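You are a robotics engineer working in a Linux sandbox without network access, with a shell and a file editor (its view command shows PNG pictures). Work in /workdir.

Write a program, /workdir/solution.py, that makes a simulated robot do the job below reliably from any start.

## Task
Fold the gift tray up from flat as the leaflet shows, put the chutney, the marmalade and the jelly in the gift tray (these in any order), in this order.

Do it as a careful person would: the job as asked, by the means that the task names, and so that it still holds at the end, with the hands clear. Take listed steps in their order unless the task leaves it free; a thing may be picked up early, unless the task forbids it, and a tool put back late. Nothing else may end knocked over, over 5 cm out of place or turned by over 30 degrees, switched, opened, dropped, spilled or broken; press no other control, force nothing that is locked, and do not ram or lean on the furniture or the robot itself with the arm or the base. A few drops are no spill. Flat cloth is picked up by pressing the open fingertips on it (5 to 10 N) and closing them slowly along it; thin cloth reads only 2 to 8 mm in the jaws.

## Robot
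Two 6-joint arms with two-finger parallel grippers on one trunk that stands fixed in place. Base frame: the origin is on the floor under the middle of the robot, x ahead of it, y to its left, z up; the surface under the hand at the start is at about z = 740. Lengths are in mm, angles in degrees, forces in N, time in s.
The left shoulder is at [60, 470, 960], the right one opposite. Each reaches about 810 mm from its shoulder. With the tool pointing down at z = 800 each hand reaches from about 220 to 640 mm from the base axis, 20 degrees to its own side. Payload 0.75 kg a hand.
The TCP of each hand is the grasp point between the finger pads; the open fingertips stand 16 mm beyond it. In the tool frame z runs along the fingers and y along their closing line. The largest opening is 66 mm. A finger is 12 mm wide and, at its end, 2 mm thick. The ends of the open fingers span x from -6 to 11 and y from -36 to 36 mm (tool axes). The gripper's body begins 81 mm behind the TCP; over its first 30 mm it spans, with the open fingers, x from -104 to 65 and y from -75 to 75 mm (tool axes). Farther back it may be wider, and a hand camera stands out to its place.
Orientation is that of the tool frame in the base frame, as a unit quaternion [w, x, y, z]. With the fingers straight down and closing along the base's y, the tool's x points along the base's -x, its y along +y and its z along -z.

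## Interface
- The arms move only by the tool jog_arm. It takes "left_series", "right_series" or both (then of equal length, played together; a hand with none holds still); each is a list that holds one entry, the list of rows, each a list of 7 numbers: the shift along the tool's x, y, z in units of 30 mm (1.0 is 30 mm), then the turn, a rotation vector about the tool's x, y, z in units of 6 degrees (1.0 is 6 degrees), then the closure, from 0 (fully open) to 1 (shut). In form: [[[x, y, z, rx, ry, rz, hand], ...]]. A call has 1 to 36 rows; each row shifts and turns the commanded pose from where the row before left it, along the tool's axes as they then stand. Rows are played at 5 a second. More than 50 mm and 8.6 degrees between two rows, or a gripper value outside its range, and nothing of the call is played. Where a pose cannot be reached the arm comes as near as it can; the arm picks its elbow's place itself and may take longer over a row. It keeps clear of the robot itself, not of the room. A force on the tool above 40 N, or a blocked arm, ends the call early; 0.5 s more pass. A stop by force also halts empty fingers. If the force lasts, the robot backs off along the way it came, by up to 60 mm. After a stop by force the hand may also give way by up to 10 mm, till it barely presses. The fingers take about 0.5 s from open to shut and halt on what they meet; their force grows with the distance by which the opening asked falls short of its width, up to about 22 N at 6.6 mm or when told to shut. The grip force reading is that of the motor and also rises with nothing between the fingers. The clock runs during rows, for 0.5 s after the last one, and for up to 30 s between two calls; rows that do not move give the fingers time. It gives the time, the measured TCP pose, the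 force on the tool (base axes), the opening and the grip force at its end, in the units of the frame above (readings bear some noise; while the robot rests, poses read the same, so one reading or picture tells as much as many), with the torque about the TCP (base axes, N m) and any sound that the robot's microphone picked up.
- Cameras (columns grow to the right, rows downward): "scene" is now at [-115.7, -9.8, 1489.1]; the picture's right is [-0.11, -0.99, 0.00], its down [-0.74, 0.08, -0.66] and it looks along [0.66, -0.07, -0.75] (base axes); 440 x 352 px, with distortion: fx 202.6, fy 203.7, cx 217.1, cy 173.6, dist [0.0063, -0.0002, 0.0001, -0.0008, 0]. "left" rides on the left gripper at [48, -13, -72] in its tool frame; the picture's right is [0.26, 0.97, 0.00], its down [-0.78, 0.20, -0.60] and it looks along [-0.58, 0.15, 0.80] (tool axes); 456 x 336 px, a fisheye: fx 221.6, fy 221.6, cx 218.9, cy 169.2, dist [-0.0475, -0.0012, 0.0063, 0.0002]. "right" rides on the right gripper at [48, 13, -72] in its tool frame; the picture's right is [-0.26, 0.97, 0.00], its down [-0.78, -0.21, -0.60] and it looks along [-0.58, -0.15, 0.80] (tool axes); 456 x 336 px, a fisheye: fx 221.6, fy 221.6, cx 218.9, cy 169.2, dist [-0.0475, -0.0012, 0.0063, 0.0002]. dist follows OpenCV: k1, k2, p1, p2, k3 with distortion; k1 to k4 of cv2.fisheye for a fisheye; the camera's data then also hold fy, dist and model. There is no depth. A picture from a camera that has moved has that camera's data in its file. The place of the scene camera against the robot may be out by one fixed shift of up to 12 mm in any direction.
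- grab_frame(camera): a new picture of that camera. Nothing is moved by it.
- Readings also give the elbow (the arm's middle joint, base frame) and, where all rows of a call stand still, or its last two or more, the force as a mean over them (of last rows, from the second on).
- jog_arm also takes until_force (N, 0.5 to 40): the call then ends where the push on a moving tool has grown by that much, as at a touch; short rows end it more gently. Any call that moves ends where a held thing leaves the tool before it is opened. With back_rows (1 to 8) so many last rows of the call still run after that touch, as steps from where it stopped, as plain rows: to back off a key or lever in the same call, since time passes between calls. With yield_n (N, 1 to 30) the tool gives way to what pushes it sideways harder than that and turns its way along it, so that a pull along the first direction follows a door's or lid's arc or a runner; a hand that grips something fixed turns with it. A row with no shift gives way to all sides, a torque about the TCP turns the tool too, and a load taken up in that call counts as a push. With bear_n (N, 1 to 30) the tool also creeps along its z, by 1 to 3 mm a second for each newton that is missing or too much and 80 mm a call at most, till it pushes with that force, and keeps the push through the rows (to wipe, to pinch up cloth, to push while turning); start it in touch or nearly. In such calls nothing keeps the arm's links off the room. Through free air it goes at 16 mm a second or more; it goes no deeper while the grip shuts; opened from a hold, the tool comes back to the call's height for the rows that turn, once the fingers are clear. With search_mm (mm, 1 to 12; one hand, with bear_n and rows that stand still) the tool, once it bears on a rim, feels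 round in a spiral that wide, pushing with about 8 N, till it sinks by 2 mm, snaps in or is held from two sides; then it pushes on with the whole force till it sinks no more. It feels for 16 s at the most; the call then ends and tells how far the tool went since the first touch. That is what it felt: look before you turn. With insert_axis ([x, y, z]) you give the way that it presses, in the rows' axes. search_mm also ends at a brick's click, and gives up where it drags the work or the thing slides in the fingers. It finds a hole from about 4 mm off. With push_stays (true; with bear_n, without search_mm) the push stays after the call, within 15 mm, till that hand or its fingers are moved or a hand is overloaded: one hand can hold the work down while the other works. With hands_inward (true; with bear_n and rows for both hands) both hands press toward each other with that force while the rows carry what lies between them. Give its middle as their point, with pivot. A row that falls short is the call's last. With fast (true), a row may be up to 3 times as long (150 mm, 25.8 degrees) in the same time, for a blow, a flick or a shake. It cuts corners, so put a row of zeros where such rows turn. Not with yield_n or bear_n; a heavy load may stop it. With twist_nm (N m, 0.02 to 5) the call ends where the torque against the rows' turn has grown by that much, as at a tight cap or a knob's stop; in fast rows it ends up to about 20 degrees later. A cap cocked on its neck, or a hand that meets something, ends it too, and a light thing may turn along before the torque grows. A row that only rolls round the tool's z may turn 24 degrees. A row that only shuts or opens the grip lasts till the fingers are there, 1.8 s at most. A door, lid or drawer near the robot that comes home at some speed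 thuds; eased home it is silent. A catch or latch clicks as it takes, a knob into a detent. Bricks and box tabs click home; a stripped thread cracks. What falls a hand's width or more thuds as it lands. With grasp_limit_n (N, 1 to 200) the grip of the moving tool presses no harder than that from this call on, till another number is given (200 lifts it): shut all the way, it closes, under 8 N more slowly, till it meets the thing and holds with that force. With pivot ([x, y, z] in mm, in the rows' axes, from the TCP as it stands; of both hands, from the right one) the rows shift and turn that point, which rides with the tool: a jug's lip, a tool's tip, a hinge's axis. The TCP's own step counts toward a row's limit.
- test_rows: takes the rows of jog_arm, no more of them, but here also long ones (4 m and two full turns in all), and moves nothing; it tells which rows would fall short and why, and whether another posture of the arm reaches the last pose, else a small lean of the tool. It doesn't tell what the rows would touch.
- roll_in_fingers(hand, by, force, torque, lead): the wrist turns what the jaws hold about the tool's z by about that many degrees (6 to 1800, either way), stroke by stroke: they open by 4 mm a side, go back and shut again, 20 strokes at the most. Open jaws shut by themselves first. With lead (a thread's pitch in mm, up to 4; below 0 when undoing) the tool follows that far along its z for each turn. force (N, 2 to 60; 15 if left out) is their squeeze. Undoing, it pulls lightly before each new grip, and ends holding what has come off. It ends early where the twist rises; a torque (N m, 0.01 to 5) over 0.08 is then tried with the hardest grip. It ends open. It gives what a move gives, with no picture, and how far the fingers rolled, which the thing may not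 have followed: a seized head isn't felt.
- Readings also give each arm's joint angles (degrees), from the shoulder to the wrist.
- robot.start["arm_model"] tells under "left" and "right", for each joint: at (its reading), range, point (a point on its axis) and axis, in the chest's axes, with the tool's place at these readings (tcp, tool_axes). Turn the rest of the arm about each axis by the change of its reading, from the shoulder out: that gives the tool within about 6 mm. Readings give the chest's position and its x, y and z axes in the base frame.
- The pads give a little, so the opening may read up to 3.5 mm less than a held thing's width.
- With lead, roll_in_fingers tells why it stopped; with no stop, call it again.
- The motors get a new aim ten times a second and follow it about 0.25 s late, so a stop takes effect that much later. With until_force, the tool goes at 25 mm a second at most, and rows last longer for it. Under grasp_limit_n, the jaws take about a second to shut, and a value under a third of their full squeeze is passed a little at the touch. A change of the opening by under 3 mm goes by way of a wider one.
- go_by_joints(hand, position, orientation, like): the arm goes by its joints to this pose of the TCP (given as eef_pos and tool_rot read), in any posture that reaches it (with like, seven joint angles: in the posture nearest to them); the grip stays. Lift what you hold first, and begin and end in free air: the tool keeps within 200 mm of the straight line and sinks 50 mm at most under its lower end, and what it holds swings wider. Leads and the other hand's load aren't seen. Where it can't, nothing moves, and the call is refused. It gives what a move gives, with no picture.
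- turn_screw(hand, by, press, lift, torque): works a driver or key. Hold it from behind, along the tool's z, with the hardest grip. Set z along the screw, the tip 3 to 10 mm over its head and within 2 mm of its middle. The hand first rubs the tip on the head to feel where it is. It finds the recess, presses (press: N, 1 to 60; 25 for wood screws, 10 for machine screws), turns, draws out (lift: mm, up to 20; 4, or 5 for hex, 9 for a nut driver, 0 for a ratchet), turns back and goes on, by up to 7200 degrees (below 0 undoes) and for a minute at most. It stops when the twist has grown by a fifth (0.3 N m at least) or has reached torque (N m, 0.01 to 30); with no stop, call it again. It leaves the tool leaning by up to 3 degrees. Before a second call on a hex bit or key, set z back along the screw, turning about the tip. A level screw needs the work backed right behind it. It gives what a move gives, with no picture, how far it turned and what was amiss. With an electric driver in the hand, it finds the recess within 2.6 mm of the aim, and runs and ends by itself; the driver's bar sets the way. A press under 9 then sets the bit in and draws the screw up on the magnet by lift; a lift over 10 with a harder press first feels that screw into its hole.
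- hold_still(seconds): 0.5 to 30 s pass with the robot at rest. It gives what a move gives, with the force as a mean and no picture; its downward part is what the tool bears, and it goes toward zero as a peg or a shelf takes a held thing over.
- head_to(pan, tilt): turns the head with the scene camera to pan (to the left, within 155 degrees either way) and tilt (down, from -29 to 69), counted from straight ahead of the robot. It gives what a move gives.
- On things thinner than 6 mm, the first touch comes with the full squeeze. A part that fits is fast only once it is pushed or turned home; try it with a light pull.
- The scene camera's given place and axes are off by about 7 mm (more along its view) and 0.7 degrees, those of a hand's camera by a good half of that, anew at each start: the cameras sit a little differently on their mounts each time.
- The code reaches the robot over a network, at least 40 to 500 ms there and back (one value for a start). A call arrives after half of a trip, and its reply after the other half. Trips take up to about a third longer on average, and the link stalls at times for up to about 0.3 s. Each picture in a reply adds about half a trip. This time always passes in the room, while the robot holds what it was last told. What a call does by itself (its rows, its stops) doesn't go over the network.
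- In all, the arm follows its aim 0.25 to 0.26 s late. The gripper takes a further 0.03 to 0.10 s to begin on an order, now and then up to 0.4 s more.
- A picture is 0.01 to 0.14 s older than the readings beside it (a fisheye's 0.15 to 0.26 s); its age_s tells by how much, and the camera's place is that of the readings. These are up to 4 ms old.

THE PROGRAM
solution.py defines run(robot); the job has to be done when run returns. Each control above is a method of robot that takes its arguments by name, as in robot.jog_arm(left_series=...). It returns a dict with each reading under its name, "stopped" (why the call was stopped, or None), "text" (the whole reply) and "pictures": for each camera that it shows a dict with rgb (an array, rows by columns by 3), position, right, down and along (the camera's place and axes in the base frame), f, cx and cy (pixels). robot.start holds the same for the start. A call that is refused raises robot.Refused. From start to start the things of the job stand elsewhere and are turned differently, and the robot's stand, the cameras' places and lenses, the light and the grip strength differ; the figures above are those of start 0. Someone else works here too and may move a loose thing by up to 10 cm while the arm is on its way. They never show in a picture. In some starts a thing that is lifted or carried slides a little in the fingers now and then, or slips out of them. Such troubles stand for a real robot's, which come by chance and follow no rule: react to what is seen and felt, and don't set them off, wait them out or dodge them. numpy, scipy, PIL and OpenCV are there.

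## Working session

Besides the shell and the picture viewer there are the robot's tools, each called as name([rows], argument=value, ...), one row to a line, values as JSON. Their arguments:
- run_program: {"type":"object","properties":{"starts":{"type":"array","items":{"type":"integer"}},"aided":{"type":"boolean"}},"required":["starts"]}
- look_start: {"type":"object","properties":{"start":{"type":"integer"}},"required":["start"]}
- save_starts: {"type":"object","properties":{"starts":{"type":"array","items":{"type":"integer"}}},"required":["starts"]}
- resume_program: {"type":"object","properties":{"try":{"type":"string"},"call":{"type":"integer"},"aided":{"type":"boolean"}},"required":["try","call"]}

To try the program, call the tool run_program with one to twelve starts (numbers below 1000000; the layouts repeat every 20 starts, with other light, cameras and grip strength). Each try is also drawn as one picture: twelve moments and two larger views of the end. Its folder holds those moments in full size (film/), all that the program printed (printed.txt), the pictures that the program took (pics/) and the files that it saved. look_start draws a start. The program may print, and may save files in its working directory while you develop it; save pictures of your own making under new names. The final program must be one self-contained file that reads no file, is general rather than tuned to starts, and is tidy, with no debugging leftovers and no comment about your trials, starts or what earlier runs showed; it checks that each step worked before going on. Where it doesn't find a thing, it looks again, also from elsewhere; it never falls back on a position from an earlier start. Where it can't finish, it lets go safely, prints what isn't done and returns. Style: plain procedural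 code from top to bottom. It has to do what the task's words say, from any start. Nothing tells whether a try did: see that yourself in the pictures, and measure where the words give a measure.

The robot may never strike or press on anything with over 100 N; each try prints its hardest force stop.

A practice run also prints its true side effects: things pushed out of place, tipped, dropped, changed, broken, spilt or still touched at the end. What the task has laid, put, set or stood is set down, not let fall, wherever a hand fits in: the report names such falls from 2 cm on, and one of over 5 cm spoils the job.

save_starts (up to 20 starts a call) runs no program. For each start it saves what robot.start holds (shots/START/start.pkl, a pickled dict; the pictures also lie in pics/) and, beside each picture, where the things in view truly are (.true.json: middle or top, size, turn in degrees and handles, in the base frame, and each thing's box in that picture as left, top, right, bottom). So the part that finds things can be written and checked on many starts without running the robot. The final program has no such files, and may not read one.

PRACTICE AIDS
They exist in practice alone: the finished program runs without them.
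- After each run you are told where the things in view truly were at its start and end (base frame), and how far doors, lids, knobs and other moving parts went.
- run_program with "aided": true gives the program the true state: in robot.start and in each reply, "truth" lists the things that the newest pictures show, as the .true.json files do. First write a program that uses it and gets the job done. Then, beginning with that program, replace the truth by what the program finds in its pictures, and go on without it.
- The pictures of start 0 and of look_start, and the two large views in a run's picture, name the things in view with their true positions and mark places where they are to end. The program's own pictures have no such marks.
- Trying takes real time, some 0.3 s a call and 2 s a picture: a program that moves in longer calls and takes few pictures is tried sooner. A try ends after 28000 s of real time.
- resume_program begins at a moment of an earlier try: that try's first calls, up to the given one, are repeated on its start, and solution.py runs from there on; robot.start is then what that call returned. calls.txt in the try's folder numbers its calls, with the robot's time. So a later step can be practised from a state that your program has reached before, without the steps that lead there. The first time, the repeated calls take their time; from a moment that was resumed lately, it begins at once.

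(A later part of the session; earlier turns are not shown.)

run_program(starts=[340,342,345,347,351,353,354,359])

```text
start 340: the program ran to its end; ended at 809 s after 319 calls; force stops 0; side effects: none; picture: runs/082_start340/film.png
truly, at the start (base frame, mm): gift tray middle [491.0, -93.0, 741.0], turned 85.0 degrees; chutney middle [350.0, 295.0, 771.0], turned 95.0 degrees; gift tray inside top [487.0, -92.0, 743.0], turned 85.0 degrees; marmalade middle [350.0, -329.0, 771.0], turned 153.0 degrees; jelly middle [350.0, -497.0, 771.0], turned 42.0 degrees; gift tray right back ear middle [422.0, 56.0, 741.0], turned to -0.0 degrees (shut 90.0, open 0.0); gift tray back wall middle [409.0, -86.0, 741.0], turned to -0.0 degrees (shut 90.0, open 0.0); gift tray left inner wall middle [476.0, -287.0, 741.0], turned to -0.0 degrees (shut 90.0, open 0.0); gift tray left back ear middle [400.0, -229.0, 741.0], turned to 0.0 degrees (shut 90.0, open 0.0); gift tray left wall top middle [478.0, -261.0, 741.0], turned to -0.0 degrees (shut 90.0, open 0.0); gift tray left outer wall middle [480.0, -236.0, 741.0], turned to 0.0 degrees (shut 90.0, open 0.0); gift tray right outer wall middle [502.0, 51.0, 741.0], turned to 0.0 degrees (shut 90.0, open 0.0); gift tray right wall top middle [504.0, 76.0, 741.0], turned to -0.0 degrees (shut 90.0, open 0.0); gift tray left front ear middle [560.0, -241.0, 741.0], turned to -0.0 degrees (shut 90.0, open 0.0); gift tray right inner wall middle [506.0, 102.0, 741.0], turned to -0.0 degrees (shut 90.0, open 0.0); gift tray right front ear middle [582.0, 44.0, 741.0], turned to 0.0 degrees (shut 90.0, open 0.0)
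truly, at the end (base frame, mm): gift tray middle [410.0, 6.0, 741.0], turned 88.0 degrees; chutney middle [416.0, 73.0, 774.0], turned 64.0 degrees; gift tray inside top [406.0, 6.0, 743.0], turned 88.0 degrees; marmalade middle [414.0, 9.0, 774.0], turned -153.0 degrees; jelly middle [413.0, -60.0, 774.0], turned 95.0 degrees; gift tray right wall top middle [414.0, 123.0, 786.0], turned to 91.8 degrees (shut 90.0, open 0.0); gift tray right back ear middle [380.0, 124.0, 763.0], turned to 89.5 degrees (shut 90.0, open 0.0); gift tray left wall top middle [407.0, -112.0, 786.0], turned to 89.8 degrees (shut 90.0, open 0.0); gift tray right outer wall middle [414.0, 127.0, 764.0], turned to 89.3 degrees (shut 90.0, open 0.0); gift tray right inner wall middle [414.0, 119.0, 764.0], turned to 87.3 degrees (shut 90.0, open 0.0); gift tray left outer wall middle [407.0, -115.0, 764.0], turned to 89.3 degrees (shut 90.0, open 0.0); gift tray left inner wall middle [407.0, -108.0, 764.0], turned to 89.3 degrees (shut 90.0, open 0.0); gift tray right front ear middle [449.0, 122.0, 764.0], turned to 89.5 degrees (shut 90.0, open 0.0); gift tray left front ear middle [442.0, -113.0, 764.0], turned to 89.5 degrees (shut 90.0, open 0.0)
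truly, parts that move: gift tray right back ear turns from 90 (shut) to 0 (open) degrees: -0 at the start, -78.3 to 168.4 on the way, 89.5 at the end; gift tray back wall turns from 90 (shut) to 0 (open) degrees: -0 at the start, -0 to 160.8 on the way, 88.9 at the end; gift tray left inner wall turns from 90 (shut) to 0 (open) degrees: -0 at the start, -0 to 110.3 on the way, 89.3 at the end; gift tray left back ear turns from 90 (shut) to 0 (open) degrees: 0 at the start, -78.3 to 164.3 on the way, 89.5 at the end; gift tray left wall top turns from 90 (shut) to 0 (open) degrees: -0 at the start, -0.1 to 98.4 on the way, 89.8 at the end; gift tray left outer wall turns from 90 (shut) to 0 (open) degrees: 0 at the start, 0 to 90.3 on the way, 89.3 at the end; gift tray right outer wall turns from 90 (shut) to 0 (open) degrees: 0 at the start, 0 to 90.1 on the way, 89.3 at the end; gift tray right wall top turns from 90 (shut) to 0 (open) degrees: -0 at the start, -0.1 to 98.3 on the way, 91.8 at the end
The tray is folded and holds the three jars.

start 342: the program ran to its end; ended at 876 s after 359 calls; force stops 0; side effects: none; picture: runs/082_start342/film.png
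truly, at the start (base frame, mm): gift tray middle [406.0, 103.0, 741.0], turned -109.0 degrees; chutney middle [321.0, 324.0, 771.0], turned -19.0 degrees; gift tray inside top [410.0, 102.0, 743.0], turned -109.0 degrees; marmalade middle [570.0, 15.0, 771.0], turned 26.0 degrees; jelly middle [348.0, -236.0, 771.0], turned -138.0 degrees; gift tray front wall middle [329.0, 130.0, 741.0], turned to -0.0 degrees (shut 90.0, open 0.0); gift tray left front ear middle [377.0, 264.0, 741.0], turned to -0.0 degrees (shut 90.0, open 0.0); gift tray left outer wall middle [453.0, 239.0, 741.0], turned to 0.0 degrees (shut 90.0, open 0.0); gift tray right inner wall middle [342.0, -81.0, 741.0], turned to -0.0 degrees (shut 90.0, open 0.0); gift tray right front ear middle [283.0, -6.0, 741.0], turned to 0.0 degrees (shut 90.0, open 0.0); gift tray right wall top middle [351.0, -57.0, 741.0], turned to -0.0 degrees (shut 90.0, open 0.0); gift tray right outer wall middle [359.0, -33.0, 741.0], turned to 0.0 degrees (shut 90.0, open 0.0); gift tray left wall top middle [461.0, 263.0, 741.0], turned to -0.0 degrees (shut 90.0, open 0.0); gift tray back wall middle [483.0, 76.0, 741.0], turned to -0.0 degrees (shut 90.0, open 0.0); gift tray left inner wall middle [470.0, 287.0, 741.0], turned to -0.0 degrees (shut 90.0, open 0.0); gift tray right back ear middle [435.0, -58.0, 741.0], turned to -0.0 degrees (shut 90.0, open 0.0)
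truly, at the end (base frame, mm): gift tray middle [383.0, 10.0, 741.0], turned -95.0 degrees; chutney middle [394.0, 75.0, 774.0], turned -58.0 degrees; gift tray inside top [387.0, 9.0, 743.0], turned -95.0 degrees; marmalade middle [382.0, 11.0, 774.0], turned 83.0 degrees; jelly middle [376.0, -52.0, 774.0], turned -114.0 degrees; gift tray left wall top middle [394.0, 127.0, 786.0], turned to 90.7 degrees (shut 90.0, open 0.0); gift tray left outer wall middle [394.0, 130.0, 764.0], turned to 89.3 degrees (shut 90.0, open 0.0); gift tray left inner wall middle [393.0, 123.0, 764.0], turned to 88.4 degrees (shut 90.0, open 0.0); gift tray right wall top middle [373.0, -107.0, 786.0], turned to 90.2 degrees (shut 90.0, open 0.0); gift tray right outer wall middle [373.0, -111.0, 764.0], turned to 89.3 degrees (shut 90.0, open 0.0); gift tray right front ear middle [340.0, -104.0, 763.0], turned to 89.5 degrees (shut 90.0, open 0.0); gift tray right inner wall middle [373.0, -104.0, 764.0], turned to 88.9 degrees (shut 90.0, open 0.0)
truly, parts that move: gift tray front wall turns from 90 (shut) to 0 (open) degrees: -0 at the start, -0 to 160.5 on the way, 90 at the end; gift tray left front ear turns from 90 (shut) to 0 (open) degrees: -0 at the start, -77.2 to 170.9 on the way, 89.5 at the end; gift tray left outer wall turns from 90 (shut) to 0 (open) degrees: 0 at the start, 0 to 90.2 on the way, 89.3 at the end; gift tray right inner wall turns from 90 (shut) to 0 (open) degrees: -0 at the start, -0 to 102.8 on the way, 88.9 at the end; gift tray right front ear turns from 90 (shut) to 0 (open) degrees: 0 at the start, -77.2 to 165.6 on the way, 89.5 at the end; gift tray right wall top turns from 90 (shut) to 0 (open) degrees: -0 at the start, -0.2 to 99.2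 on the way, 90.2 at the end; gift tray right outer wall turns from 90 (shut) to 0 (open) degrees: 0 at the start, -0.1 to 90.5 on the way, 89.3 at the end; gift tray left wall top turns from 90 (shut) to 0 (open) degrees: -0 at the start, -0 to 98.8 on the way, 90.7 at the end
loosen the left end: not done yet
The tray is folded and holds the three jars.

start 345: the program ran to its end; ended at 1662 s after 829 calls; force stops 1, the hardest at 40 N; side effects: none; picture: runs/082_start345/film.png
truly, at the start (base frame, mm): gift tray middle [503.0, 22.0, 741.0], turned -79.0 degrees; chutney middle [574.0, 400.0, 771.0], turned 115.0 degrees; gift tray inside top [507.0, 23.0, 743.0], turned -79.0 degrees; marmalade middle [320.0, 33.0, 771.0], turned 25.0 degrees; jelly middle [353.0, -216.0, 771.0], turned -105.0 degrees; gift tray left front ear middle [396.0, 146.0, 741.0], turned to -0.0 degrees (shut 90.0, open 0.0); gift tray left inner wall middle [464.0, 213.0, 741.0], turned to -0.0 degrees (shut 90.0, open 0.0); gift tray left wall top middle [469.0, 188.0, 741.0], turned to -0.0 degrees (shut 90.0, open 0.0); gift tray left outer wall middle [474.0, 163.0, 741.0], turned to 0.0 degrees (shut 90.0, open 0.0); gift tray left back ear middle [553.0, 178.0, 741.0], turned to 0.0 degrees (shut 90.0, open 0.0); gift tray front wall middle [423.0, 6.0, 741.0], turned to -0.0 degrees (shut 90.0, open 0.0); gift tray right front ear middle [452.0, -134.0, 741.0], turned to 0.0 degrees (shut 90.0, open 0.0); gift tray back wall middle [583.0, 38.0, 741.0], turned to -0.0 degrees (shut 90.0, open 0.0); gift tray right outer wall middle [531.0, -119.0, 741.0], turned to 0.0 degrees (shut 90.0, open 0.0); gift tray right wall top middle [536.0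, -144.0, 741.0], turned to -0.0 degrees (shut 90.0, open 0.0); gift tray right inner wall middle [541.0, -169.0, 741.0], turned to -0.0 degrees (shut 90.0, open 0.0)
truly, at the end (base frame, mm): gift tray middle [415.0, 7.0, 741.0], turned -84.0 degrees; chutney middle [594.0, 447.0, 771.0], turned 115.0 degrees; gift tray inside top [418.0, 7.0, 743.0], turned -84.0 degrees; marmalade middle [419.0, 9.0, 774.0], turned 64.0 degrees; jelly middle [424.0, -61.0, 774.0], turned -73.0 degrees; gift tray left wall top middle [403.0, 124.0, 786.0], turned to 90.9 degrees (shut 90.0, open 0.0); gift tray left inner wall middle [403.0, 120.0, 764.0], turned to 88.2 degrees (shut 90.0, open 0.0); gift tray right wall top middle [426.0, -110.0, 786.0], turned to 89.4 degrees (shut 90.0, open 0.0); gift tray left back ear middle [438.0, 128.0, 764.0], turned to 89.5 degrees (shut 90.0, open 0.0); gift tray right outer wall middle [426.0, -113.0, 764.0], turned to 89.3 degrees (shut 90.0, open 0.0); gift tray right inner wall middle [426.0, -106.0, 764.0], turned to 89.7 degrees (shut 90.0, open 0.0)
truly, parts that move: gift tray left front ear turns from 90 (shut) to 0 (open) degrees: -0 at the start, -78.3 to 172 on the way, 89.5 at the end; gift tray left inner wall turns from 90 (shut) to 0 (open) degrees: -0 at the start, -0 to 103.7 on the way, 88.2 at the end; gift tray left wall top turns from 90 (shut) to 0 (open) degrees: -0 at the start, -0 to 98.6 on the way, 90.9 at the end; gift tray left outer wall turns from 90 (shut) to 0 (open) degrees: 0 at the start, 0 to 89.8 on the way, 89.3 at the end; gift tray left back ear turns from 90 (shut) to 0 (open) degrees: 0 at the start, -72.6 to 172 on the way, 89.5 at the end; gift tray front wall turns from 90 (shut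) to 0 (open) degrees: -0 at the start, -0 to 160.8 on the way, 89.2 at the end; gift tray right front ear turns from 90 (shut) to 0 (open) degrees: 0 at the start, -78.3 to 169.8 on the way, 89.5 at the end; gift tray back wall turns from 90 (shut) to 0 (open) degrees: -0 at the start, -0 to 159.8 on the way, 86.7 at the end
raise the far wall: stopped in row 2 (right hand): the force on the tool passed its limit at 40 N (the readings are from after the stop); the commanded pose is now the measured one
put the chutney in: the chutney found no place to stand
put the chutney in: the chutney found no place to stand
put the chutney in: the chutney found no place to stand
put the chutney in: the chutney found no place to stand
put the chutney in: the chutney found no place to stand
put the chutney in: the chutney found no place to stand
put the chutney in: the chutney found no place to stand
put the chutney in: the chutney found no place to stand
put the chutney in: the chutney found no place to stand
put the chutney in: the chutney found no place to stand
put the chutney in: the chutney found no place to stand
put the chutney in: the chutney found no place to stand
put the chutney in: the chutney found no place to stand
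put the chutney in: the chutney found no place to stand
put the chutney in: the chutney found no place to stand
put the chutney in: the chutney found no place to stand
put the chutney in: the chutney found no place to stand
put the chutney in: the chutney found no place to stand
Stopped: not all jars stand in the tray. Not done: putting the chutney in.

start 347: the program ran to its end; ended at 851 s after 314 calls; force stops 0; side effects: none; picture: runs/082_start347/film.png
truly, at the start (base frame, mm): gift tray middle [373.0, -82.0, 741.0], turned -87.0 degrees; chutney middle [445.0, 258.0, 771.0], turned -23.0 degrees; gift tray inside top [377.0, -82.0, 743.0], turned -87.0 degrees; marmalade middle [546.0, -201.0, 771.0], turned 76.0 degrees; jelly middle [421.0, -435.0, 771.0], turned 110.0 degrees; gift tray left wall top middle [362.0, 87.0, 741.0], turned to -0.0 degrees (shut 90.0, open 0.0); gift tray left outer wall middle [364.0, 61.0, 741.0], turned to 0.0 degrees (shut 90.0, open 0.0); gift tray left inner wall middle [361.0, 113.0, 741.0], turned to -0.0 degrees (shut 90.0, open 0.0); gift tray left front ear middle [284.0, 56.0, 741.0], turned to -0.0 degrees (shut 90.0, open 0.0); gift tray left back ear middle [444.0, 66.0, 741.0], turned to 0.0 degrees (shut 90.0, open 0.0); gift tray front wall middle [291.0, -87.0, 741.0], turned to -0.0 degrees (shut 90.0, open 0.0); gift tray back wall middle [454.0, -77.0, 741.0], turned to -0.0 degrees (shut 90.0, open 0.0); gift tray right inner wall middle [384.0, -276.0, 741.0], turned to -0.0 degrees (shut 90.0, open 0.0); gift tray right wall top middle [383.0, -251.0, 741.0], turned to -0.0 degrees (shut 90.0, open 0.0); gift tray right outer wall middle [381.0, -225.0, 741.0],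 turned to 0.0 degrees (shut 90.0, open 0.0); gift tray right back ear middle [461.0, -220.0, 741.0], turned to -0.0 degrees (shut 90.0, open 0.0)
truly, at the end (base frame, mm): gift tray middle [391.0, -1.0, 741.0], turned -88.0 degrees; chutney middle [389.0, 64.0, 774.0], turned -58.0 degrees; gift tray inside top [395.0, 0.0, 743.0], turned -88.0 degrees; marmalade middle [392.0, -2.0, 774.0], turned 101.0 degrees; jelly middle [393.0, -67.0, 774.0], turned 168.0 degrees; gift tray right wall top middle [396.0, -118.0, 786.0], turned to 89.3 degrees (shut 90.0, open 0.0); gift tray left wall top middle [385.0, 117.0, 786.0], turned to 90.3 degrees (shut 90.0, open 0.0); gift tray right outer wall middle [396.0, -122.0, 764.0], turned to 89.3 degrees (shut 90.0, open 0.0); gift tray left outer wall middle [385.0, 120.0, 764.0], turned to 89.3 degrees (shut 90.0, open 0.0); gift tray right inner wall middle [396.0, -114.0, 764.0], turned to 89.8 degrees (shut 90.0, open 0.0); gift tray left inner wall middle [386.0, 113.0, 764.0], turned to 88.8 degrees (shut 90.0, open 0.0); gift tray left back ear middle [420.0, 118.0, 764.0], turned to 89.5 degrees (shut 90.0, open 0.0); gift tray right back ear middle [430.0, -117.0, 764.0], turned to 89.5 degrees (shut 90.0, open 0.0)
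truly, parts that move: gift tray left wall top turns from 90 (shut) to 0 (open) degrees: -0 at the start, -0.4 to 98.6 on the way, 90.3 at the end; gift tray left outer wall turns from 90 (shut) to 0 (open) degrees: 0 at the start, -0.1 to 90.3 on the way, 89.3 at the end; gift tray left inner wall turns from 90 (shut) to 0 (open) degrees: -0 at the start, -0 to 110.7 on the way, 88.8 at the end; gift tray left front ear turns from 90 (shut) to 0 (open) degrees: -0 at the start, -76.6 to 169 on the way, 89.5 at the end; gift tray left back ear turns from 90 (shut) to 0 (open) degrees: 0 at the start, -70.1 to 172 on the way, 89.5 at the end; gift tray front wall turns from 90 (shut) to 0 (open) degrees: -0 at the start, -0 to 160.3 on the way, 90.6 at the end; gift tray back wall turns from 90 (shut) to 0 (open) degrees: -0 at the start, -0 to 159.4 on the way, 86.6 at the end; gift tray right inner wall turns from 90 (shut) to 0 (open) degrees: -0 at the start, -0 to 110.2 on the way, 89.8 at the end
The tray is folded and holds the three jars.

start 351: the program ran to its end; ended at 797 s after 319 calls; force stops 1, the hardest at 40 N; side effects: none; picture: runs/082_start351/film.png
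truly, at the start (base frame, mm): gift tray middle [455.0, 53.0, 741.0], turned -81.0 degrees; chutney middle [309.0, 114.0, 771.0], turned 47.0 degrees; gift tray inside top [459.0, 53.0, 743.0], turned -81.0 degrees; marmalade middle [392.0, -318.0, 771.0], turned 77.0 degrees; jelly middle [393.0, -455.0, 771.0], turned -56.0 degrees; gift tray front wall middle [375.0, 40.0, 741.0], turned to -0.0 degrees (shut 90.0, open 0.0); gift tray left front ear middle [354.0, 181.0, 741.0], turned to -0.0 degrees (shut 90.0, open 0.0); gift tray right front ear middle [398.0, -101.0, 741.0], turned to 0.0 degrees (shut 90.0, open 0.0); gift tray left outer wall middle [433.0, 194.0, 741.0], turned to 0.0 degrees (shut 90.0, open 0.0); gift tray left wall top middle [429.0, 220.0, 741.0], turned to -0.0 degrees (shut 90.0, open 0.0); gift tray right inner wall middle [486.0, -140.0, 741.0], turned to -0.0 degrees (shut 90.0, open 0.0); gift tray right wall top middle [482.0, -115.0, 741.0], turned to -0.0 degrees (shut 90.0, open 0.0); gift tray left inner wall middle [425.0, 245.0, 741.0], turned to -0.0 degrees (shut 90.0, open 0.0); gift tray right outer wall middle [478.0, -89.0, 741.0], turned to 0.0 degrees (shut 90.0, open 0.0); gift tray back wall middle [536.0, 65.0, 741.0], turned to -0.0 degrees (shut 90.0, open 0.0); gift tray left back ear middle [512.0, 206.0, 741.0], turned to 0.0 degrees (shut 90.0, open 0.0)
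truly, at the end (base frame, mm): gift tray middle [401.0, 3.0, 741.0], turned -88.0 degrees; chutney middle [401.0, 68.0, 774.0], turned 40.0 degrees; gift tray inside top [405.0, 3.0, 743.0], turned -88.0 degrees; marmalade middle [406.0, 4.0, 774.0], turned 106.0 degrees; jelly middle [410.0, -64.0, 774.0], turned -7.0 degrees; gift tray right wall top middle [406.0, -115.0, 786.0], turned to 92.7 degrees (shut 90.0, open 0.0); gift tray left wall top middle [397.0, 121.0, 786.0], turned to 92.1 degrees (shut 90.0, open 0.0); gift tray right outer wall middle [406.0, -118.0, 764.0], turned to 89.3 degrees (shut 90.0, open 0.0); gift tray left outer wall middle [396.0, 124.0, 764.0], turned to 89.3 degrees (shut 90.0, open 0.0); gift tray right inner wall middle [405.0, -111.0, 764.0], turned to 86.4 degrees (shut 90.0, open 0.0); gift tray left inner wall middle [397.0, 117.0, 764.0], turned to 87.0 degrees (shut 90.0, open 0.0); gift tray left back ear middle [431.0, 122.0, 764.0], turned to 89.5 degrees (shut 90.0, open 0.0); gift tray right back ear middle [440.0, -113.0, 764.0], turned to 89.5 degrees (shut 90.0, open 0.0)
truly, parts that move: gift tray front wall turns from 90 (shut) to 0 (open) degrees: -0 at the start, -0 to 160.6 on the way, 90 at the end; gift tray left front ear turns from 90 (shut) to 0 (open) degrees: -0 at the start, -77.5 to 172 on the way, 89.5 at the end; gift tray right front ear turns from 90 (shut) to 0 (open) degrees: 0 at the start, -77.5 to 164.1 on the way, 89.5 at the end; gift tray left outer wall turns from 90 (shut) to 0 (open) degrees: 0 at the start, 0 to 90.5 on the way, 89.3 at the end; gift tray left wall top turns from 90 (shut) to 0 (open) degrees: -0 at the start, -0 to 98.6 on the way, 92.1 at the end; gift tray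 right inner wall turns from 90 (shut) to 0 (open) degrees: -0 at the start, -0 to 102 on the way, 86.4 at the end; gift tray right wall top turns from 90 (shut) to 0 (open) degrees: -0 at the start, -0 to 99 on the way, 92.7 at the end; gift tray left inner wall turns from 90 (shut) to 0 (open) degrees: -0 at the start, -0.1 to 104.5 on the way, 87 at the end
raise the far wall: stopped in row 3 (right hand): the force on the tool passed its limit at 40 N (the readings are from after the stop); the commanded pose is now the measured one
The tray is folded and holds the three jars.

start 353: the program ran to its end; ended at 792 s after 301 calls; force stops 0; side effects: none; picture: runs/082_start353/film.png
truly, at the start (base frame, mm): gift tray middle [512.0, -23.0, 741.0], turned -95.0 degrees; chutney middle [324.0, 114.0, 771.0], turned 35.0 degrees; gift tray inside top [516.0, -23.0, 743.0], turned -95.0 degrees; marmalade middle [544.0, -394.0, 771.0], turned -107.0 degrees; jelly middle [394.0, -358.0, 771.0], turned 80.0 degrees; gift tray left front ear middle [443.0, 126.0, 741.0], turned to -0.0 degrees (shut 90.0, open 0.0); gift tray front wall middle [431.0, -16.0, 741.0], turned to -0.0 degrees (shut 90.0, open 0.0); gift tray left outer wall middle [524.0, 120.0, 741.0], turned to 0.0 degrees (shut 90.0, open 0.0); gift tray left wall top middle [526.0, 146.0, 741.0], turned to -0.0 degrees (shut 90.0, open 0.0); gift tray left inner wall middle [528.0, 171.0, 741.0], turned to -0.0 degrees (shut 90.0, open 0.0); gift tray right inner wall middle [497.0, -217.0, 741.0], turned to -0.0 degrees (shut 90.0, open 0.0); gift tray right wall top middle [499.0, -191.0, 741.0], turned to -0.0 degrees (shut 90.0, open 0.0); gift tray right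 front ear middle [421.0, -159.0, 741.0], turned to 0.0 degrees (shut 90.0, open 0.0); gift tray right outer wall middle [501.0, -166.0, 741.0], turned to 0.0 degrees (shut 90.0, open 0.0); gift tray left back ear middle [603.0, 113.0, 741.0], turned to 0.0 degrees (shut 90.0, open 0.0); gift tray back wall middle [593.0, -29.0, 741.0], turned to -0.0 degrees (shut 90.0, open 0.0)
truly, at the end (base frame, mm): gift tray middle [414.0, -4.0, 741.0], turned -93.0 degrees; chutney middle [421.0, 65.0, 774.0], turned 26.0 degrees; gift tray inside top [418.0, -4.0, 743.0], turned -93.0 degrees; marmalade middle [412.0, -71.0, 774.0], turned -69.0 degrees; jelly middle [415.0, -2.0, 774.0], turned 128.0 degrees; gift tray right wall top middle [408.0, -121.0, 786.0], turned to 92.2 degrees (shut 90.0, open 0.0); gift tray left wall top middle [419.0, 114.0, 786.0], turned to 89.3 degrees (shut 90.0, open 0.0); gift tray right outer wall middle [408.0, -125.0, 764.0], turned to 89.3 degrees (shut 90.0, open 0.0); gift tray left front ear middle [386.0, 115.0, 763.0], turned to 89.5 degrees (shut 90.0, open 0.0); gift tray right inner wall middle [409.0, -118.0, 764.0], turned to 86.9 degrees (shut 90.0, open 0.0); gift tray left outer wall middle [420.0, 117.0, 764.0], turned to 89.3 degrees (shut 90.0, open 0.0); gift tray left inner wall middle [419.0, 110.0, 764.0], turned to 89.8 degrees (shut 90.0, open 0.0); gift tray right back ear middle [443.0, -123.0, 764.0], turned to 89.5 degrees (shut 90.0, open 0.0); gift tray left back ear middle [454.0, 112.0, 764.0], turned to 89.5 degrees (shut 90.0, open 0.0)
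truly, parts that move: gift tray left front ear turns from 90 (shut) to 0 (open) degrees: -0 at the start, -77.3 to 169.8 on the way, 89.5 at the end; gift tray front wall turns from 90 (shut) to 0 (open) degrees: -0 at the start, -0 to 160.5 on the way, 89.3 at the end; gift tray left outer wall turns from 90 (shut) to 0 (open) degrees: 0 at the start, 0 to 90.4 on the way, 89.3 at the end; gift tray left wall top turns from 90 (shut) to 0 (open) degrees: -0 at the start, -0 to 98.4 on the way, 89.3 at the end; gift tray left inner wall turns from 90 (shut) to 0 (open) degrees: -0 at the start, -0 to 109.4 on the way, 89.8 at the end; gift tray right inner wall turns from 90 (shut) to 0 (open) degrees: -0 at the start, -0 to 99.7 on the way, 86.9 at the end; gift tray right wall top turns from 90 (shut) to 0 (open) degrees: -0 at the start, -0.1 to 99 on the way, 92.2 at the end; gift tray right front ear turns from 90 (shut) to 0 (open) degrees: 0 at the start, -77.3 to 161.9 on the way, 89.5 at the end
The tray is folded and holds the three jars.

start 354: the program ran to its end; ended at 1032 s after 426 calls; force stops 1, the hardest at 40 N; side effects: none; picture: runs/082_start354/film.png
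truly, at the start (base frame, mm): gift tray middle [491.0, -179.0, 741.0], turned -80.0 degrees; chutney middle [434.0, 73.0, 771.0], turned 75.0 degrees; gift tray inside top [495.0, -178.0, 743.0], turned -80.0 degrees; marmalade middle [345.0, -353.0, 771.0], turned 4.0 degrees; jelly middle [288.0, -150.0, 771.0], turned -35.0 degrees; gift tray left front ear middle [388.0, -52.0, 741.0], turned to -0.0 degrees (shut 90.0, open 0.0); gift tray left inner wall middle [458.0, 13.0, 741.0], turned to -0.0 degrees (shut 90.0, open 0.0); gift tray left wall top middle [462.0, -12.0, 741.0], turned to -0.0 degrees (shut 90.0, open 0.0); gift tray left outer wall middle [467.0, -37.0, 741.0], turned to 0.0 degrees (shut 90.0, open 0.0); gift tray left back ear middle [546.0, -24.0, 741.0], turned to 0.0 degrees (shut 90.0, open 0.0); gift tray right front ear middle [436.0, -333.0, 741.0], turned to 0.0 degrees (shut 90.0, open 0.0); gift tray right inner wall middle [524.0, -371.0, 741.0], turned to -0.0 degrees (shut 90.0, open 0.0); gift tray right wall top middle [520.0, -346.0, 741.0], turned to -0.0 degrees (shut 90.0, open 0.0); gift tray front wall middle [411.0, -193.0, 741.0], turned to -0.0 degrees (shut 90.0, open 0.0); gift tray right outer wall middle [516.0, -320.0, 741.0], turned to 0.0 degrees (shut 90.0, open 0.0); gift tray right back ear middle [595.0, -306.0, 741.0], turned to -0.0 degrees (shut 90.0, open 0.0)
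truly, at the end (base frame, mm): gift tray middle [378.0, -5.0, 741.0], turned -90.0 degrees; chutney middle [379.0, 64.0, 774.0], turned 68.0 degrees; gift tray inside top [382.0, -5.0, 743.0], turned -90.0 degrees; marmalade middle [372.0, -73.0, 774.0], turned 32.0 degrees; jelly middle [383.0, -3.0, 774.0], turned -82.0 degrees; gift tray right wall top middle [378.0, -123.0, 786.0], turned to 90.8 degrees (shut 90.0, open 0.0); gift tray left wall top middle [378.0, 113.0, 786.0], turned to 91.2 degrees (shut 90.0, open 0.0); gift tray right outer wall middle [378.0, -126.0, 764.0], turned to 89.3 degrees (shut 90.0, open 0.0); gift tray left front ear middle [344.0, 113.0, 763.0], turned to 89.5 degrees (shut 90.0, open 0.0); gift tray left outer wall middle [378.0, 116.0, 764.0], turned to 89.3 degrees (shut 90.0, open 0.0); gift tray right inner wall middle [378.0, -119.0, 764.0], turned to 88.2 degrees (shut 90.0, open 0.0); gift tray left inner wall middle [378.0, 109.0, 764.0], turned to 87.9 degrees (shut 90.0, open 0.0)
truly, parts that move: gift tray left front ear turns from 90 (shut) to 0 (open) degrees: -0 at the start, -76.4 to 171.9 on the way, 89.5 at the end; gift tray left inner wall turns from 90 (shut) to 0 (open) degrees: -0 at the start, -0.1 to 110.4 on the way, 87.9 at the end; gift tray left wall top turns from 90 (shut) to 0 (open) degrees: -0 at the start, -0.1 to 98.7 on the way, 91.2 at the end; gift tray left outer wall turns from 90 (shut) to 0 (open) degrees: 0 at the start, 0 to 90 on the way, 89.3 at the end; gift tray left back ear turns from 90 (shut) to 0 (open) degrees: 0 at the start, -77.5 to 172 on the way, 89.5 at the end; gift tray right front ear turns from 90 (shut) to 0 (open) degrees: 0 at the start, -76.4 to 163 on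 the way, 89.5 at the end; gift tray right inner wall turns from 90 (shut) to 0 (open) degrees: -0 at the start, -0 to 110.3 on the way, 88.2 at the end; gift tray right wall top turns from 90 (shut) to 0 (open) degrees: -0 at the start, -0.1 to 99 on the way, 90.8 at the end
raise the far wall: stopped in row 15 (right hand): the force on the tool passed its limit at 40 N (the readings are from after the stop); the commanded pose is now the measured one
raise the far wall: not done yet
The tray is folded and holds the three jars.

start 359: the program ran to its end; ended at 731 s after 285 calls; force stops 0; side effects: none; picture: runs/082_start359/film.png
truly, at the start (base frame, mm): gift tray middle [422.0, 58.0, 741.0], turned -107.0 degrees; chutney middle [592.0, 334.0, 771.0], turned 44.0 degrees; gift tray inside top [426.0, 57.0, 743.0], turned -107.0 degrees; marmalade middle [359.0, -388.0, 771.0], turned -114.0 degrees; jelly middle [522.0, -304.0, 771.0], turned 49.0 degrees; gift tray front wall middle [344.0, 81.0, 741.0], turned to -0.0 degrees (shut 90.0, open 0.0); gift tray right inner wall middle [365.0, -129.0, 741.0], turned to -0.0 degrees (shut 90.0, open 0.0); gift tray right wall top middle [372.0, -104.0, 741.0], turned to -0.0 degrees (shut 90.0, open 0.0); gift tray left front ear middle [387.0, 218.0, 741.0], turned to -0.0 degrees (shut 90.0, open 0.0); gift tray right outer wall middle [380.0, -80.0, 741.0], turned to 0.0 degrees (shut 90.0, open 0.0); gift tray right front ear middle [303.0, -56.0, 741.0], turned to 0.0 degrees (shut 90.0, open 0.0); gift tray right back ear middle [457.0, -102.0, 741.0], turned to -0.0 degrees (shut 90.0, open 0.0); gift tray left outer wall middle [464.0, 195.0, 741.0], turned to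 0.0 degrees (shut 90.0, open 0.0); gift tray left wall top middle [471.0, 220.0, 741.0], turned to -0.0 degrees (shut 90.0, open 0.0); gift tray left inner wall middle [479.0, 244.0, 741.0], turned to -0.0 degrees (shut 90.0, open 0.0); gift tray back wall middle [500.0, 34.0, 741.0], turned to -0.0 degrees (shut 90.0, open 0.0)
truly, at the end (base frame, mm): gift tray middle [396.0, 13.0, 741.0], turned -96.0 degrees; chutney middle [403.0, 81.0, 774.0], turned -5.0 degrees; gift tray inside top [400.0, 13.0, 743.0], turned -96.0 degrees; marmalade middle [392.0, -53.0, 774.0], turned -79.0 degrees; jelly middle [398.0, 15.0, 774.0], turned 85.0 degrees; gift tray left wall top middle [407.0, 130.0, 786.0], turned to 91.2 degrees (shut 90.0, open 0.0); gift tray left front ear middle [373.0, 133.0, 764.0], turned to 89.5 degrees (shut 90.0, open 0.0); gift tray left outer wall middle [407.0, 133.0, 764.0], turned to 89.3 degrees (shut 90.0, open 0.0); gift tray left inner wall middle [407.0, 126.0, 764.0], turned to 87.9 degrees (shut 90.0, open 0.0); gift tray right wall top middle [384.0, -104.0, 786.0], turned to 93.1 degrees (shut 90.0, open 0.0); gift tray left back ear middle [442.0, 127.0, 764.0], turned to 89.5 degrees (shut 90.0, open 0.0); gift tray right outer wall middle [384.0, -108.0, 764.0], turned to 89.3 degrees (shut 90.0, open 0.0); gift tray right inner wall middle [385.0, -100.0, 764.0], turned to 86.0 degrees (shut 90.0, open 0.0); gift tray right back ear middle [419.0, -108.0, 764.0], turned to 89.5 degrees (shut 90.0, open 0.0)
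truly, parts that move: gift tray front wall turns from 90 (shut) to 0 (open) degrees: -0 at the start, -0 to 160.9 on the way, 88.1 at the end; gift tray right inner wall turns from 90 (shut) to 0 (open) degrees: -0 at the start, -0 to 108.1 on the way, 86 at the end; gift tray right wall top turns from 90 (shut) to 0 (open) degrees: -0 at the start, -0.3 to 98.3 on the way, 93.1 at the end; gift tray left front ear turns from 90 (shut) to 0 (open) degrees: -0 at the start, -78.7 to 169.4 on the way, 89.5 at the end; gift tray right outer wall turns from 90 (shut) to 0 (open) degrees: 0 at the start, -0.1 to 89.8 on the way, 89.3 at the end; gift tray right front ear turns from 90 (shut) to 0 (open) degrees: 0 at the start, -78.7 to 169.4 on the way, 89.5 at the end; gift tray right back ear turns from 90 (shut) to 0 (open) degrees: -0 at the start, -74.8 to 169.1 on the way, 89.5 at the end; gift tray left outer wall turns from 90 (shut) to 0 (open) degrees: 0 at the start, 0 to 89.6 on the way, 89.3 at the end
The tray is folded and holds the three jars.
```

```bash
cd /workdir && cat src/g_jars.py && sed -n 1,120p src/h_room.py
```

```text
# ---- Handling the jars

def grip_point(foot, R):
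    return foot + 46 * UP + 12 * R[:, 2]


def view_point(hand, foot, R):
    """Where the fingertips are just clear of a jar's lid and the camera is high enough to see it."""
    return grip_point(foot, R) + max(42, 67 - R[2] @ arms[hand]["camera"][0]) * UP


def others(name):
    return [foot for other, foot in world["jars"].items() if other != name]


def wall_distance(point):
    """How far a point is from the line of the tray's walls, seen from above; below zero inside."""
    beyond = np.abs(in_tray(point)[:2]) - [61, 116]
    return np.linalg.norm(np.maximum(beyond, 0)) + min(beyond.max(), 0)


def best_grip(hand, name, foot, lean):
    """Cost and tool axes of the best spin for holding a jar here: in reach, the fingers and the camera clear."""
    grips = []
    for spin in range(-75, 76, 15):
        R = rot("z", bearing(hand, foot) + spin) @ rot("y", -lean) @ DOWN
        fingers, camera = [foot + 38 * s * R[:, 1] for s in SIGNS], grip_point(foot, R) + R @ vec(55, 0, -90)
        gaps = [apart(part, other) - JAR_RADIUS - 12 for part in fingers + [camera] * (lean > 25) for other in others(name)]
        gaps += [abs(wall_distance(finger)) - 8 for finger in fingers if walls_up()]
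        spare = ease(hand, grip_point(foot, R), R)
        fouls = lean > 45 and min(wall_distance(foot), wall_distance(camera), *[apart(camera, other) - JAR_RADIUS for other in others(name)]) < 45
        grips.append((abs(spin) / 10 + 2 * max(0, 15 - min(gaps)) + max(0, 35 - spare) / 5 + 1000 * (spare < 10 or fouls), R))
    return min(grips, key=lambda grip: grip[0])


def plan_carry(name, spot):
    """The hand, and its axes at the jar and at the spot, for moving a jar upright; None if out of reach."""
    plans = []
    for hand in HANDS:
        for lean in range(0, 70, 5):
            (cost, R), (spot_cost, spot_R) = [best_grip(hand, name, foot, lean) for foot in (world["jars"][name], spot)]
            plans.append((cost + spot_cost + abs(lean - 15) / 5 + 4 * max(0, lean - 45), hand, R, spot_R))
    cost, *plan = min(plans, key=lambda plan: plan[0])
    return plan if cost < 1000 else None


def check_grip(hand, name):
    if not holds_jar(hand):
        # It counts as fallen over till it is seen to stand.
        world["jars"][name] = on_table(true_pose(hand)[0])
        world["lying"].setdefault(name, rot("z", bearing(hand, world["jars"][name]))[:, 0])
        raise Trouble(f"the {name} is not in the {hand} hand")


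def pick_up(hand, name, R):
    move(hand, *route(hand, view_point(hand, world["jars"][name], R) + 13 * UP, R))
    look_at_jar(hand, name)
    for _ in range(4):
        if spare_reach(hand, grip_point(world["jars"][name], R), R) < 3:
            raise Trouble(f"the {name} is too far off for this grip")
        move(hand, to(view_point(hand, world["jars"][name], R), step=15), to(rows=2))
        settle(hand, within=2)
        if look_at_jar(hand, name) < 6:
            break
    if name in world["lying"]:
        raise Trouble(f"the {name} lies on its side")
    tip = grip_point(world["jars"][name], R)
    move(hand, to(tip + 36 * UP, rows=2), to(tip, step=8), to())
    jaws(hand, 0)
    check_grip(hand, name)


def carry(hand, name, spot, R):
    """Carry the held jar to over a spot, just so high that it clears what is in its way even if it slides in the fingers."""
    tip, start_R = arms[hand]["goal"]
    start = tip - grip_point(0, start_R)
    parts = np.linspace(0, 1, 2 + int(apart(start, spot) / 18))
    feet = [on_table(start + t * (spot - start)) for t in parts]
    turns = [start_R @ from_rotvec(t * to_rotvec(start_R.T @ R)) for t in parts]
    heights = []
    for foot, turn in zip(feet, turns):
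        near_jar = any(apart(foot + s * turn[:, 1], other) < 57 for s in (-24, 0, 24) for other in others(name))
        near_wall = walls_up() and wall_distance(foot) < (50 if len(world["seated"]) == 2 else 150)
        heights.append(max(42, 82 * near_wall, 98 * near_jar))
    heights = [max(h - 1.2 * apart(foot, other) for h, other in zip(heights, feet)) for foot in feet]
    move(hand, *[to(grip_point(foot + h * UP, turn), turn, step=22) for foot, turn, h in zip(feet, turns, heights)], to(rows=2))
    check_grip(hand, name)
    world["jars"][name] = fit_lid(grab(hand), hand_camera(hand), true_pose(hand)[0] - grip_point(0, R), lower=34)[0]
    arms[hand]["slip"] = max(0, (true_pose(hand)[0] - grip_point(world["jars"][name], R))[2])


def set_down(hand, name, spot):
    """Stand the held jar on a spot and let it go; tells whether the spot was free."""
    tip, R = arms[hand]["goal"]
    down, start = grip_point(spot, R), 22 + arms[hand]["slip"]
    move(hand, to(vec(down[0], down[1], tip[2]), step=12), to(down + start * UP, step=8), to())
    if true_pose(hand)[0][2] > down[2] + start + 14:
        move(hand, to(tip, step=12))
        return False
    lower_jar(hand, down[2])
    check_grip(hand, name)
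    move(hand, to(gap=66, rows=3), to(rows=2), to(view_point(hand, spot, R) + 6 * UP, step=12), to(rows=2))
    world["jars"][name] = on_table(spot)
    return True


def lying_grip(name):
    """The hand, and its axes, for taking a lying jar across its body, leaning no more than the reach asks for."""
    place, axis = world["jars"][name], world["lying"][name]
    hand = min(HANDS, key=lambda hand: apart(place, shoulder(hand)))
    outward = rot("z", bearing(hand, place))[:, 0]
    for lean in np.arange(0, 1, 0.04):
        z = unit(lean * outward - UP)
        y = unit(np.cross(axis if axis @ outward > 0 else -axis, z))
        R = np.c_[np.cross(y, z), y, z]
        if spare_reach(hand, place + 15 * UP, R) > 25:
            break
    return hand, R


def plan_turn(hand, name):
    """A free spot, and level axes there, with room on both sides for the hand to swing a jar upright."""
    plans = []
    for spot in free_spots(name, 10, 520)[::3]:
        for spin in (-90, -65, 65, 90):
            level = rot("z", bearing(hand, spot) + spin)
            swept = [spot + along * level[:, 0] for along in (-140, -70, 70, 140)]
            room = [apart(part, other) - 60 for part in swept for other in others(name)]
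            room += [min(wall_distance(part) - 30, 520 - part[0]) for part in swept]
            spare = min(ease(hand, spot + 20 * UP, level @ rot("y", -lean) @ DOWN) for lean in (55, 10, -30))
            plans.append((min(*room, 40) + 10 * min(spare, 22), spot, level))
    if not plans:
        raise Trouble(f"there is no free place for the {name}")
    return max(plans, key=lambda plan: plan[0])[1:]


def stand_up(name):
    """If a jar lies on its side, lay it on a free spot, take it again with the hand leaning to its lid, and swing it upright."""
    for _ in range(3):
        if name in world["lying"]:
            hand, R = lying_grip(name)
            move_both({hand: route(hand, world["jars"][name] + 80 * UP, R), OTHER[hand]: route_aside(OTHER[hand])})
            look_at_jar(hand, name)
    if name not in world["lying"]:
        return
    place, axis = world["jars"][name], world["lying"][name]

    def across(place, R, height=0):
        return place + (JAR_RADIUS + height) * UP + min(12, 20 - 35 * abs(R[2, 1])) * R[:, 2]

    def finger_room(place):
        return min([8] + [wall_distance(place + 36 * s * R[:, 1]) * np.sign(wall_distance(place)) for s in SIGNS if walls_up()])

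    place = max((on_table(place + shift * R[:, 1]) for shift in (0, -8, 8, -16, 16)), key=finger_room)
    move(hand, to(across(place, R, 48), step=12), to(across(place, R), step=6), to())
    jaws(hand, 0)
    check_grip(hand, name)
    spot, level = plan_turn(hand, name)
    lid_side = -np.sign(axis @ R[:, 0])
    leans = np.degrees(np.arcsin(lid_side * axis @ R[:, 2])), 12.5 - 42.5 * lid_side, 12.5 + 42.5 * lid_side
    laid, first, last = [level @ rot("y", -lean) @ DOWN for lean in leans]
    move(hand, *route(hand, across(spot, laid, 20), laid, 0), to(across(spot, laid, 1), step=5), to())
    move(hand, to(gap=66, rows=3), to(across(spot, first), first), to())
    jaws(hand, 0)
    check_grip(hand, name)
    move(hand, to(across(spot, first, 30), step=10), to(across(spot, last, 35), last), to())
    arms[hand]["slip"] = 0
    if not set_down(hand, name, spot - 15 * UP):
        raise Trouble(f"the {name} found no place to stand")
    del world["lying"][name]


def move_jar(name, spot, into_tray=False):
    """Stand a jar on a spot, or else back where it stood."""
    stand_up(name)
    plan = plan_carry(name, spot)
    if not plan:
        raise Trouble(f"the {name} is out of reach")
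    hand, R, spot_R = plan
    slot = in_tray(spot)
    pick_up(hand, name, R)
    home = world["jars"][name]
    try:
        carry(hand, name, spot, spot_R)
        for _ in range(3 * into_tray):
            look(hand)
            spot = at(*slot)
            if apart(spot, world["jars"][name]) < 25:
                break
            carry(hand, name, spot, spot_R)
        stands = set_down(hand, name, spot)
    except Trouble:
        check_grip(hand, name)
        take_stock(hand)
        stands = False
    if not stands:
        carry(hand, name, home, R)
        set_down(hand, name, home)
        raise Trouble(f"the {name} found no place to stand")
    look_at_jar(hand, name)


def is_packed(name):
    return wall_distance(world["jars"][name]) < -12 and name not in world["lying"]


def pack(name, y):
    """Stand a jar in the tray, at this place along it or as near as the other jars allow."""
    def merit(spot):
        return 5 * min([56] + [apart(spot, other) for other in others(name)]) - apart(spot, at(0, y, 0))

    if not is_packed(name):
        spot = max((at(across, along, CARD) for across in (0, -16, 16) for along in range(-72, 73, 6)), key=merit)
        # The flat grip that reaches a far jar doesn't fit into the tray, so such a jar is fetched first.
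        if not plan_carry(name, spot):
            park(name)
        move_jar(name, spot, into_tray=True)
    return is_packed(name)


# ---- Making room for the folding

def work_place():
    """Where both hands reach all of the card: with a strip of table before it or, where that is too far off, jutting out."""
    edge = world["origin"][0] - world["depth"]
    x = max(390, edge + 124) if world["edge"] < 303 else edge + 92
    return vec(x, 0.4 * (x - 390) + 5, TABLE)


def is_in_place():
    # A finger can't lift the card's edge where that lies flush with the table's.
    liftable = walls_up() or world["depth"] > 113 or 82 < world["depth"] < 100
    return liftable and apart(world["origin"], work_place()) < 25 and abs(yaw_of(world["axes"])) < 9


def slide_poses():
    """The tray's poses on its way to the work place."""
    origin, yaw = world["origin"], yaw_of(world["axes"])
    steps = 2 + int(max(apart(origin, work_place()) / 7, abs(yaw) / 2.5))
    return [(origin + t * (work_place() - origin), rot("z", (1 - t) * yaw)) for t in np.linspace(0, 1, steps)]


def is_in_the_way(feet, margin=0):
    """Whether the card or the hands would meet a jar at a place (or at each of many), in sliding the tray or in folding it."""
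    poses = [(world["origin"], world["axes"])] if is_in_place() else slide_poses()
    zones = [(poses[-1], (189, 252)), (poses[-1], (64, 304))] + [(pose, size) for pose in poses for size in ((150, 215), (106, 264))]
    return np.any([np.all(np.abs((feet - origin) @ axes)[..., :2] < vec(*size) + margin, -1) for (origin, axes), size in zones], 0)


def free_spots(name, margin, farthest):
    """Spots of bare table for a jar, beside the work place; the best come first."""
    feet, picture = world["jars"], world["view"]
    xs, ys = np.arange(max(world["edge"] + 50, 280), 760, 15), np.arange(min([-345] + [foot[1] for foot in feet.values()]), 480, 15)
    covered = from_above(picture, camera_of(picture), picture["pink"] * (picture["light"] > 0.5), xs, ys, TABLE).ravel() > 0.25
    grid = np.array([(x, y, TABLE) for x in xs for y in ys])
    clutter = grid[covered & ~is_in_the_way(grid, 25)]

    def cost(spot):
        stretch = min(apart(spot, shoulder(hand)) for hand in HANDS) - 550
        return apart(spot, feet[name]) + max(0, 350 - spot[0]) + 8 * np.sum(np.linalg.norm(clutter - spot, axis=1) < 120) + 5 * max(0, stretch)

    spots = grid[~is_in_the_way(grid, margin) & (grid[:, 0] < farthest)]
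    return sorted((spot for spot in spots if all(apart(spot, other) > 65 + margin for other in others(name))), key=cost)


def park(name):
    """Stand a jar on the best free spot that is in reach."""
    for spot in free_spots(name, 25, 640) + free_spots(name, 10, 690):
        if plan_carry(name, spot):
            return move_jar(name, spot)
    raise Trouble(f"there is no free place for the {name}")


def slide_tray():
    """Press on the card with both hands and slide it to the work place."""
    spots, views = {}, []
    for hand in HANDS:
        spots[hand] = vec(0, SIDE[hand] * (60 if walls_up() else np.clip(100 - SIDE[hand] * world["origin"][1], 90, 190)), 0)
        hold(hand, 0, spots[hand][1], 9, lean_y=17)
        views.append(np.r_[world["origin"], yaw_of(world["axes"])])
    *origin, yaw = np.mean(views, 0)
    world.update(origin=vec(*origin), axes=rot("z", yaw))
    poses, paths, ends = slide_poses(), {}, {}
    for hand in HANDS:
        tips = np.array([place + axes @ spots[hand] for place, axes in poses])
        tips += arms[hand]["goal"][0] - tips[0]
        upright = rot("x", -17 * SIDE[hand]) @ DOWN
        paths[hand] = [to(tip, within_reach(hand, tip, upright), push=-9 * UP + 1.5 * unit(tip - last)) for last, tip in zip(tips, tips[1:])]
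        ends[hand] = tips[-1]
    for _ in range(4):
        move_both({hand: paths[hand] + [to()] for hand in HANDS})
        short = {hand: (ends[hand] - true_pose(hand)[0]) * [1, 1, 0] for hand in HANDS}
        stretch = (short["left"] - short["right"]) * [0, 0.5, 0]
        short = {hand: short[hand] - SIDE[hand] * stretch for hand in HANDS}
        if max(np.linalg.norm(left) for left in short.values()) < 4:
            break
        paths = {hand: [to(arms[hand]["goal"][0] + short[hand], step=5)] for hand in HANDS}
    for hand in HANDS:
        rest_at(hand, vec(*true_pose(hand)[0][:2], ends[hand][2]))
    move_both({hand: [to(push=-9 * UP, rows=2)] for hand in HANDS})
    world.update(origin=work_place(), axes=np.eye(3))
    inspect("left")


def overview(source):
    """A picture of the whole table: from the head as it stands, from the head at this pan and tilt, or from this hand held high."""
    if source not in HANDS:
        if source:
            note(world["robot"].head_to(pan=source[0], tilt=source[1]))
        return grab("scene")
    move(source, *route(source, vec(220, 110 * SIDE[source], 1160), rot("z", -15 * SIDE[source]) @ rot("y", -16) @ DOWN))
    return grab(source)


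def true_up(hand, picture, origin, axes):
    """Take a close look at the tray, and turn the camera of the hand's overview so that it shows the tray there."""
    inspect(hand)
    move(hand, *route_aside(hand))
    close, far = [[unit(middle + y * R[:, 1] - picture["position"]) for y in (-100, 100)]
                  for middle, R in ((world["origin"], world["axes"]), (origin, axes))]
    turn = Rotation.align_vectors(close, far)[0]
    picture.update({key: turn.apply(picture[key]) for key in ("right", "down", "along")})


def survey():
    """Find the tray and the jars, looking from elsewhere if one is missing; small shifts are left to the hands' close looks."""
    missing = {"tray", *JARS}
    for source in (None, (0, 52), (25, 48), (-25, 48), *HANDS):
        # A jar that has been seen before is looked for again by the hand that takes it.
        if not missing or source in HANDS and missing <= set(world["jars"]):
            return
        picture = overview(source)
        score, origin, axes = find_tray(picture)
        if score < 0.55:
            continue
        if "origin" not in world or apart(origin, world["origin"]) > 35 or abs(yaw_of(axes.T @ world["axes"])) > 8:
            world.update(origin=origin, axes=axes)
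        world["yaw"] = yaw_of(axes)
```

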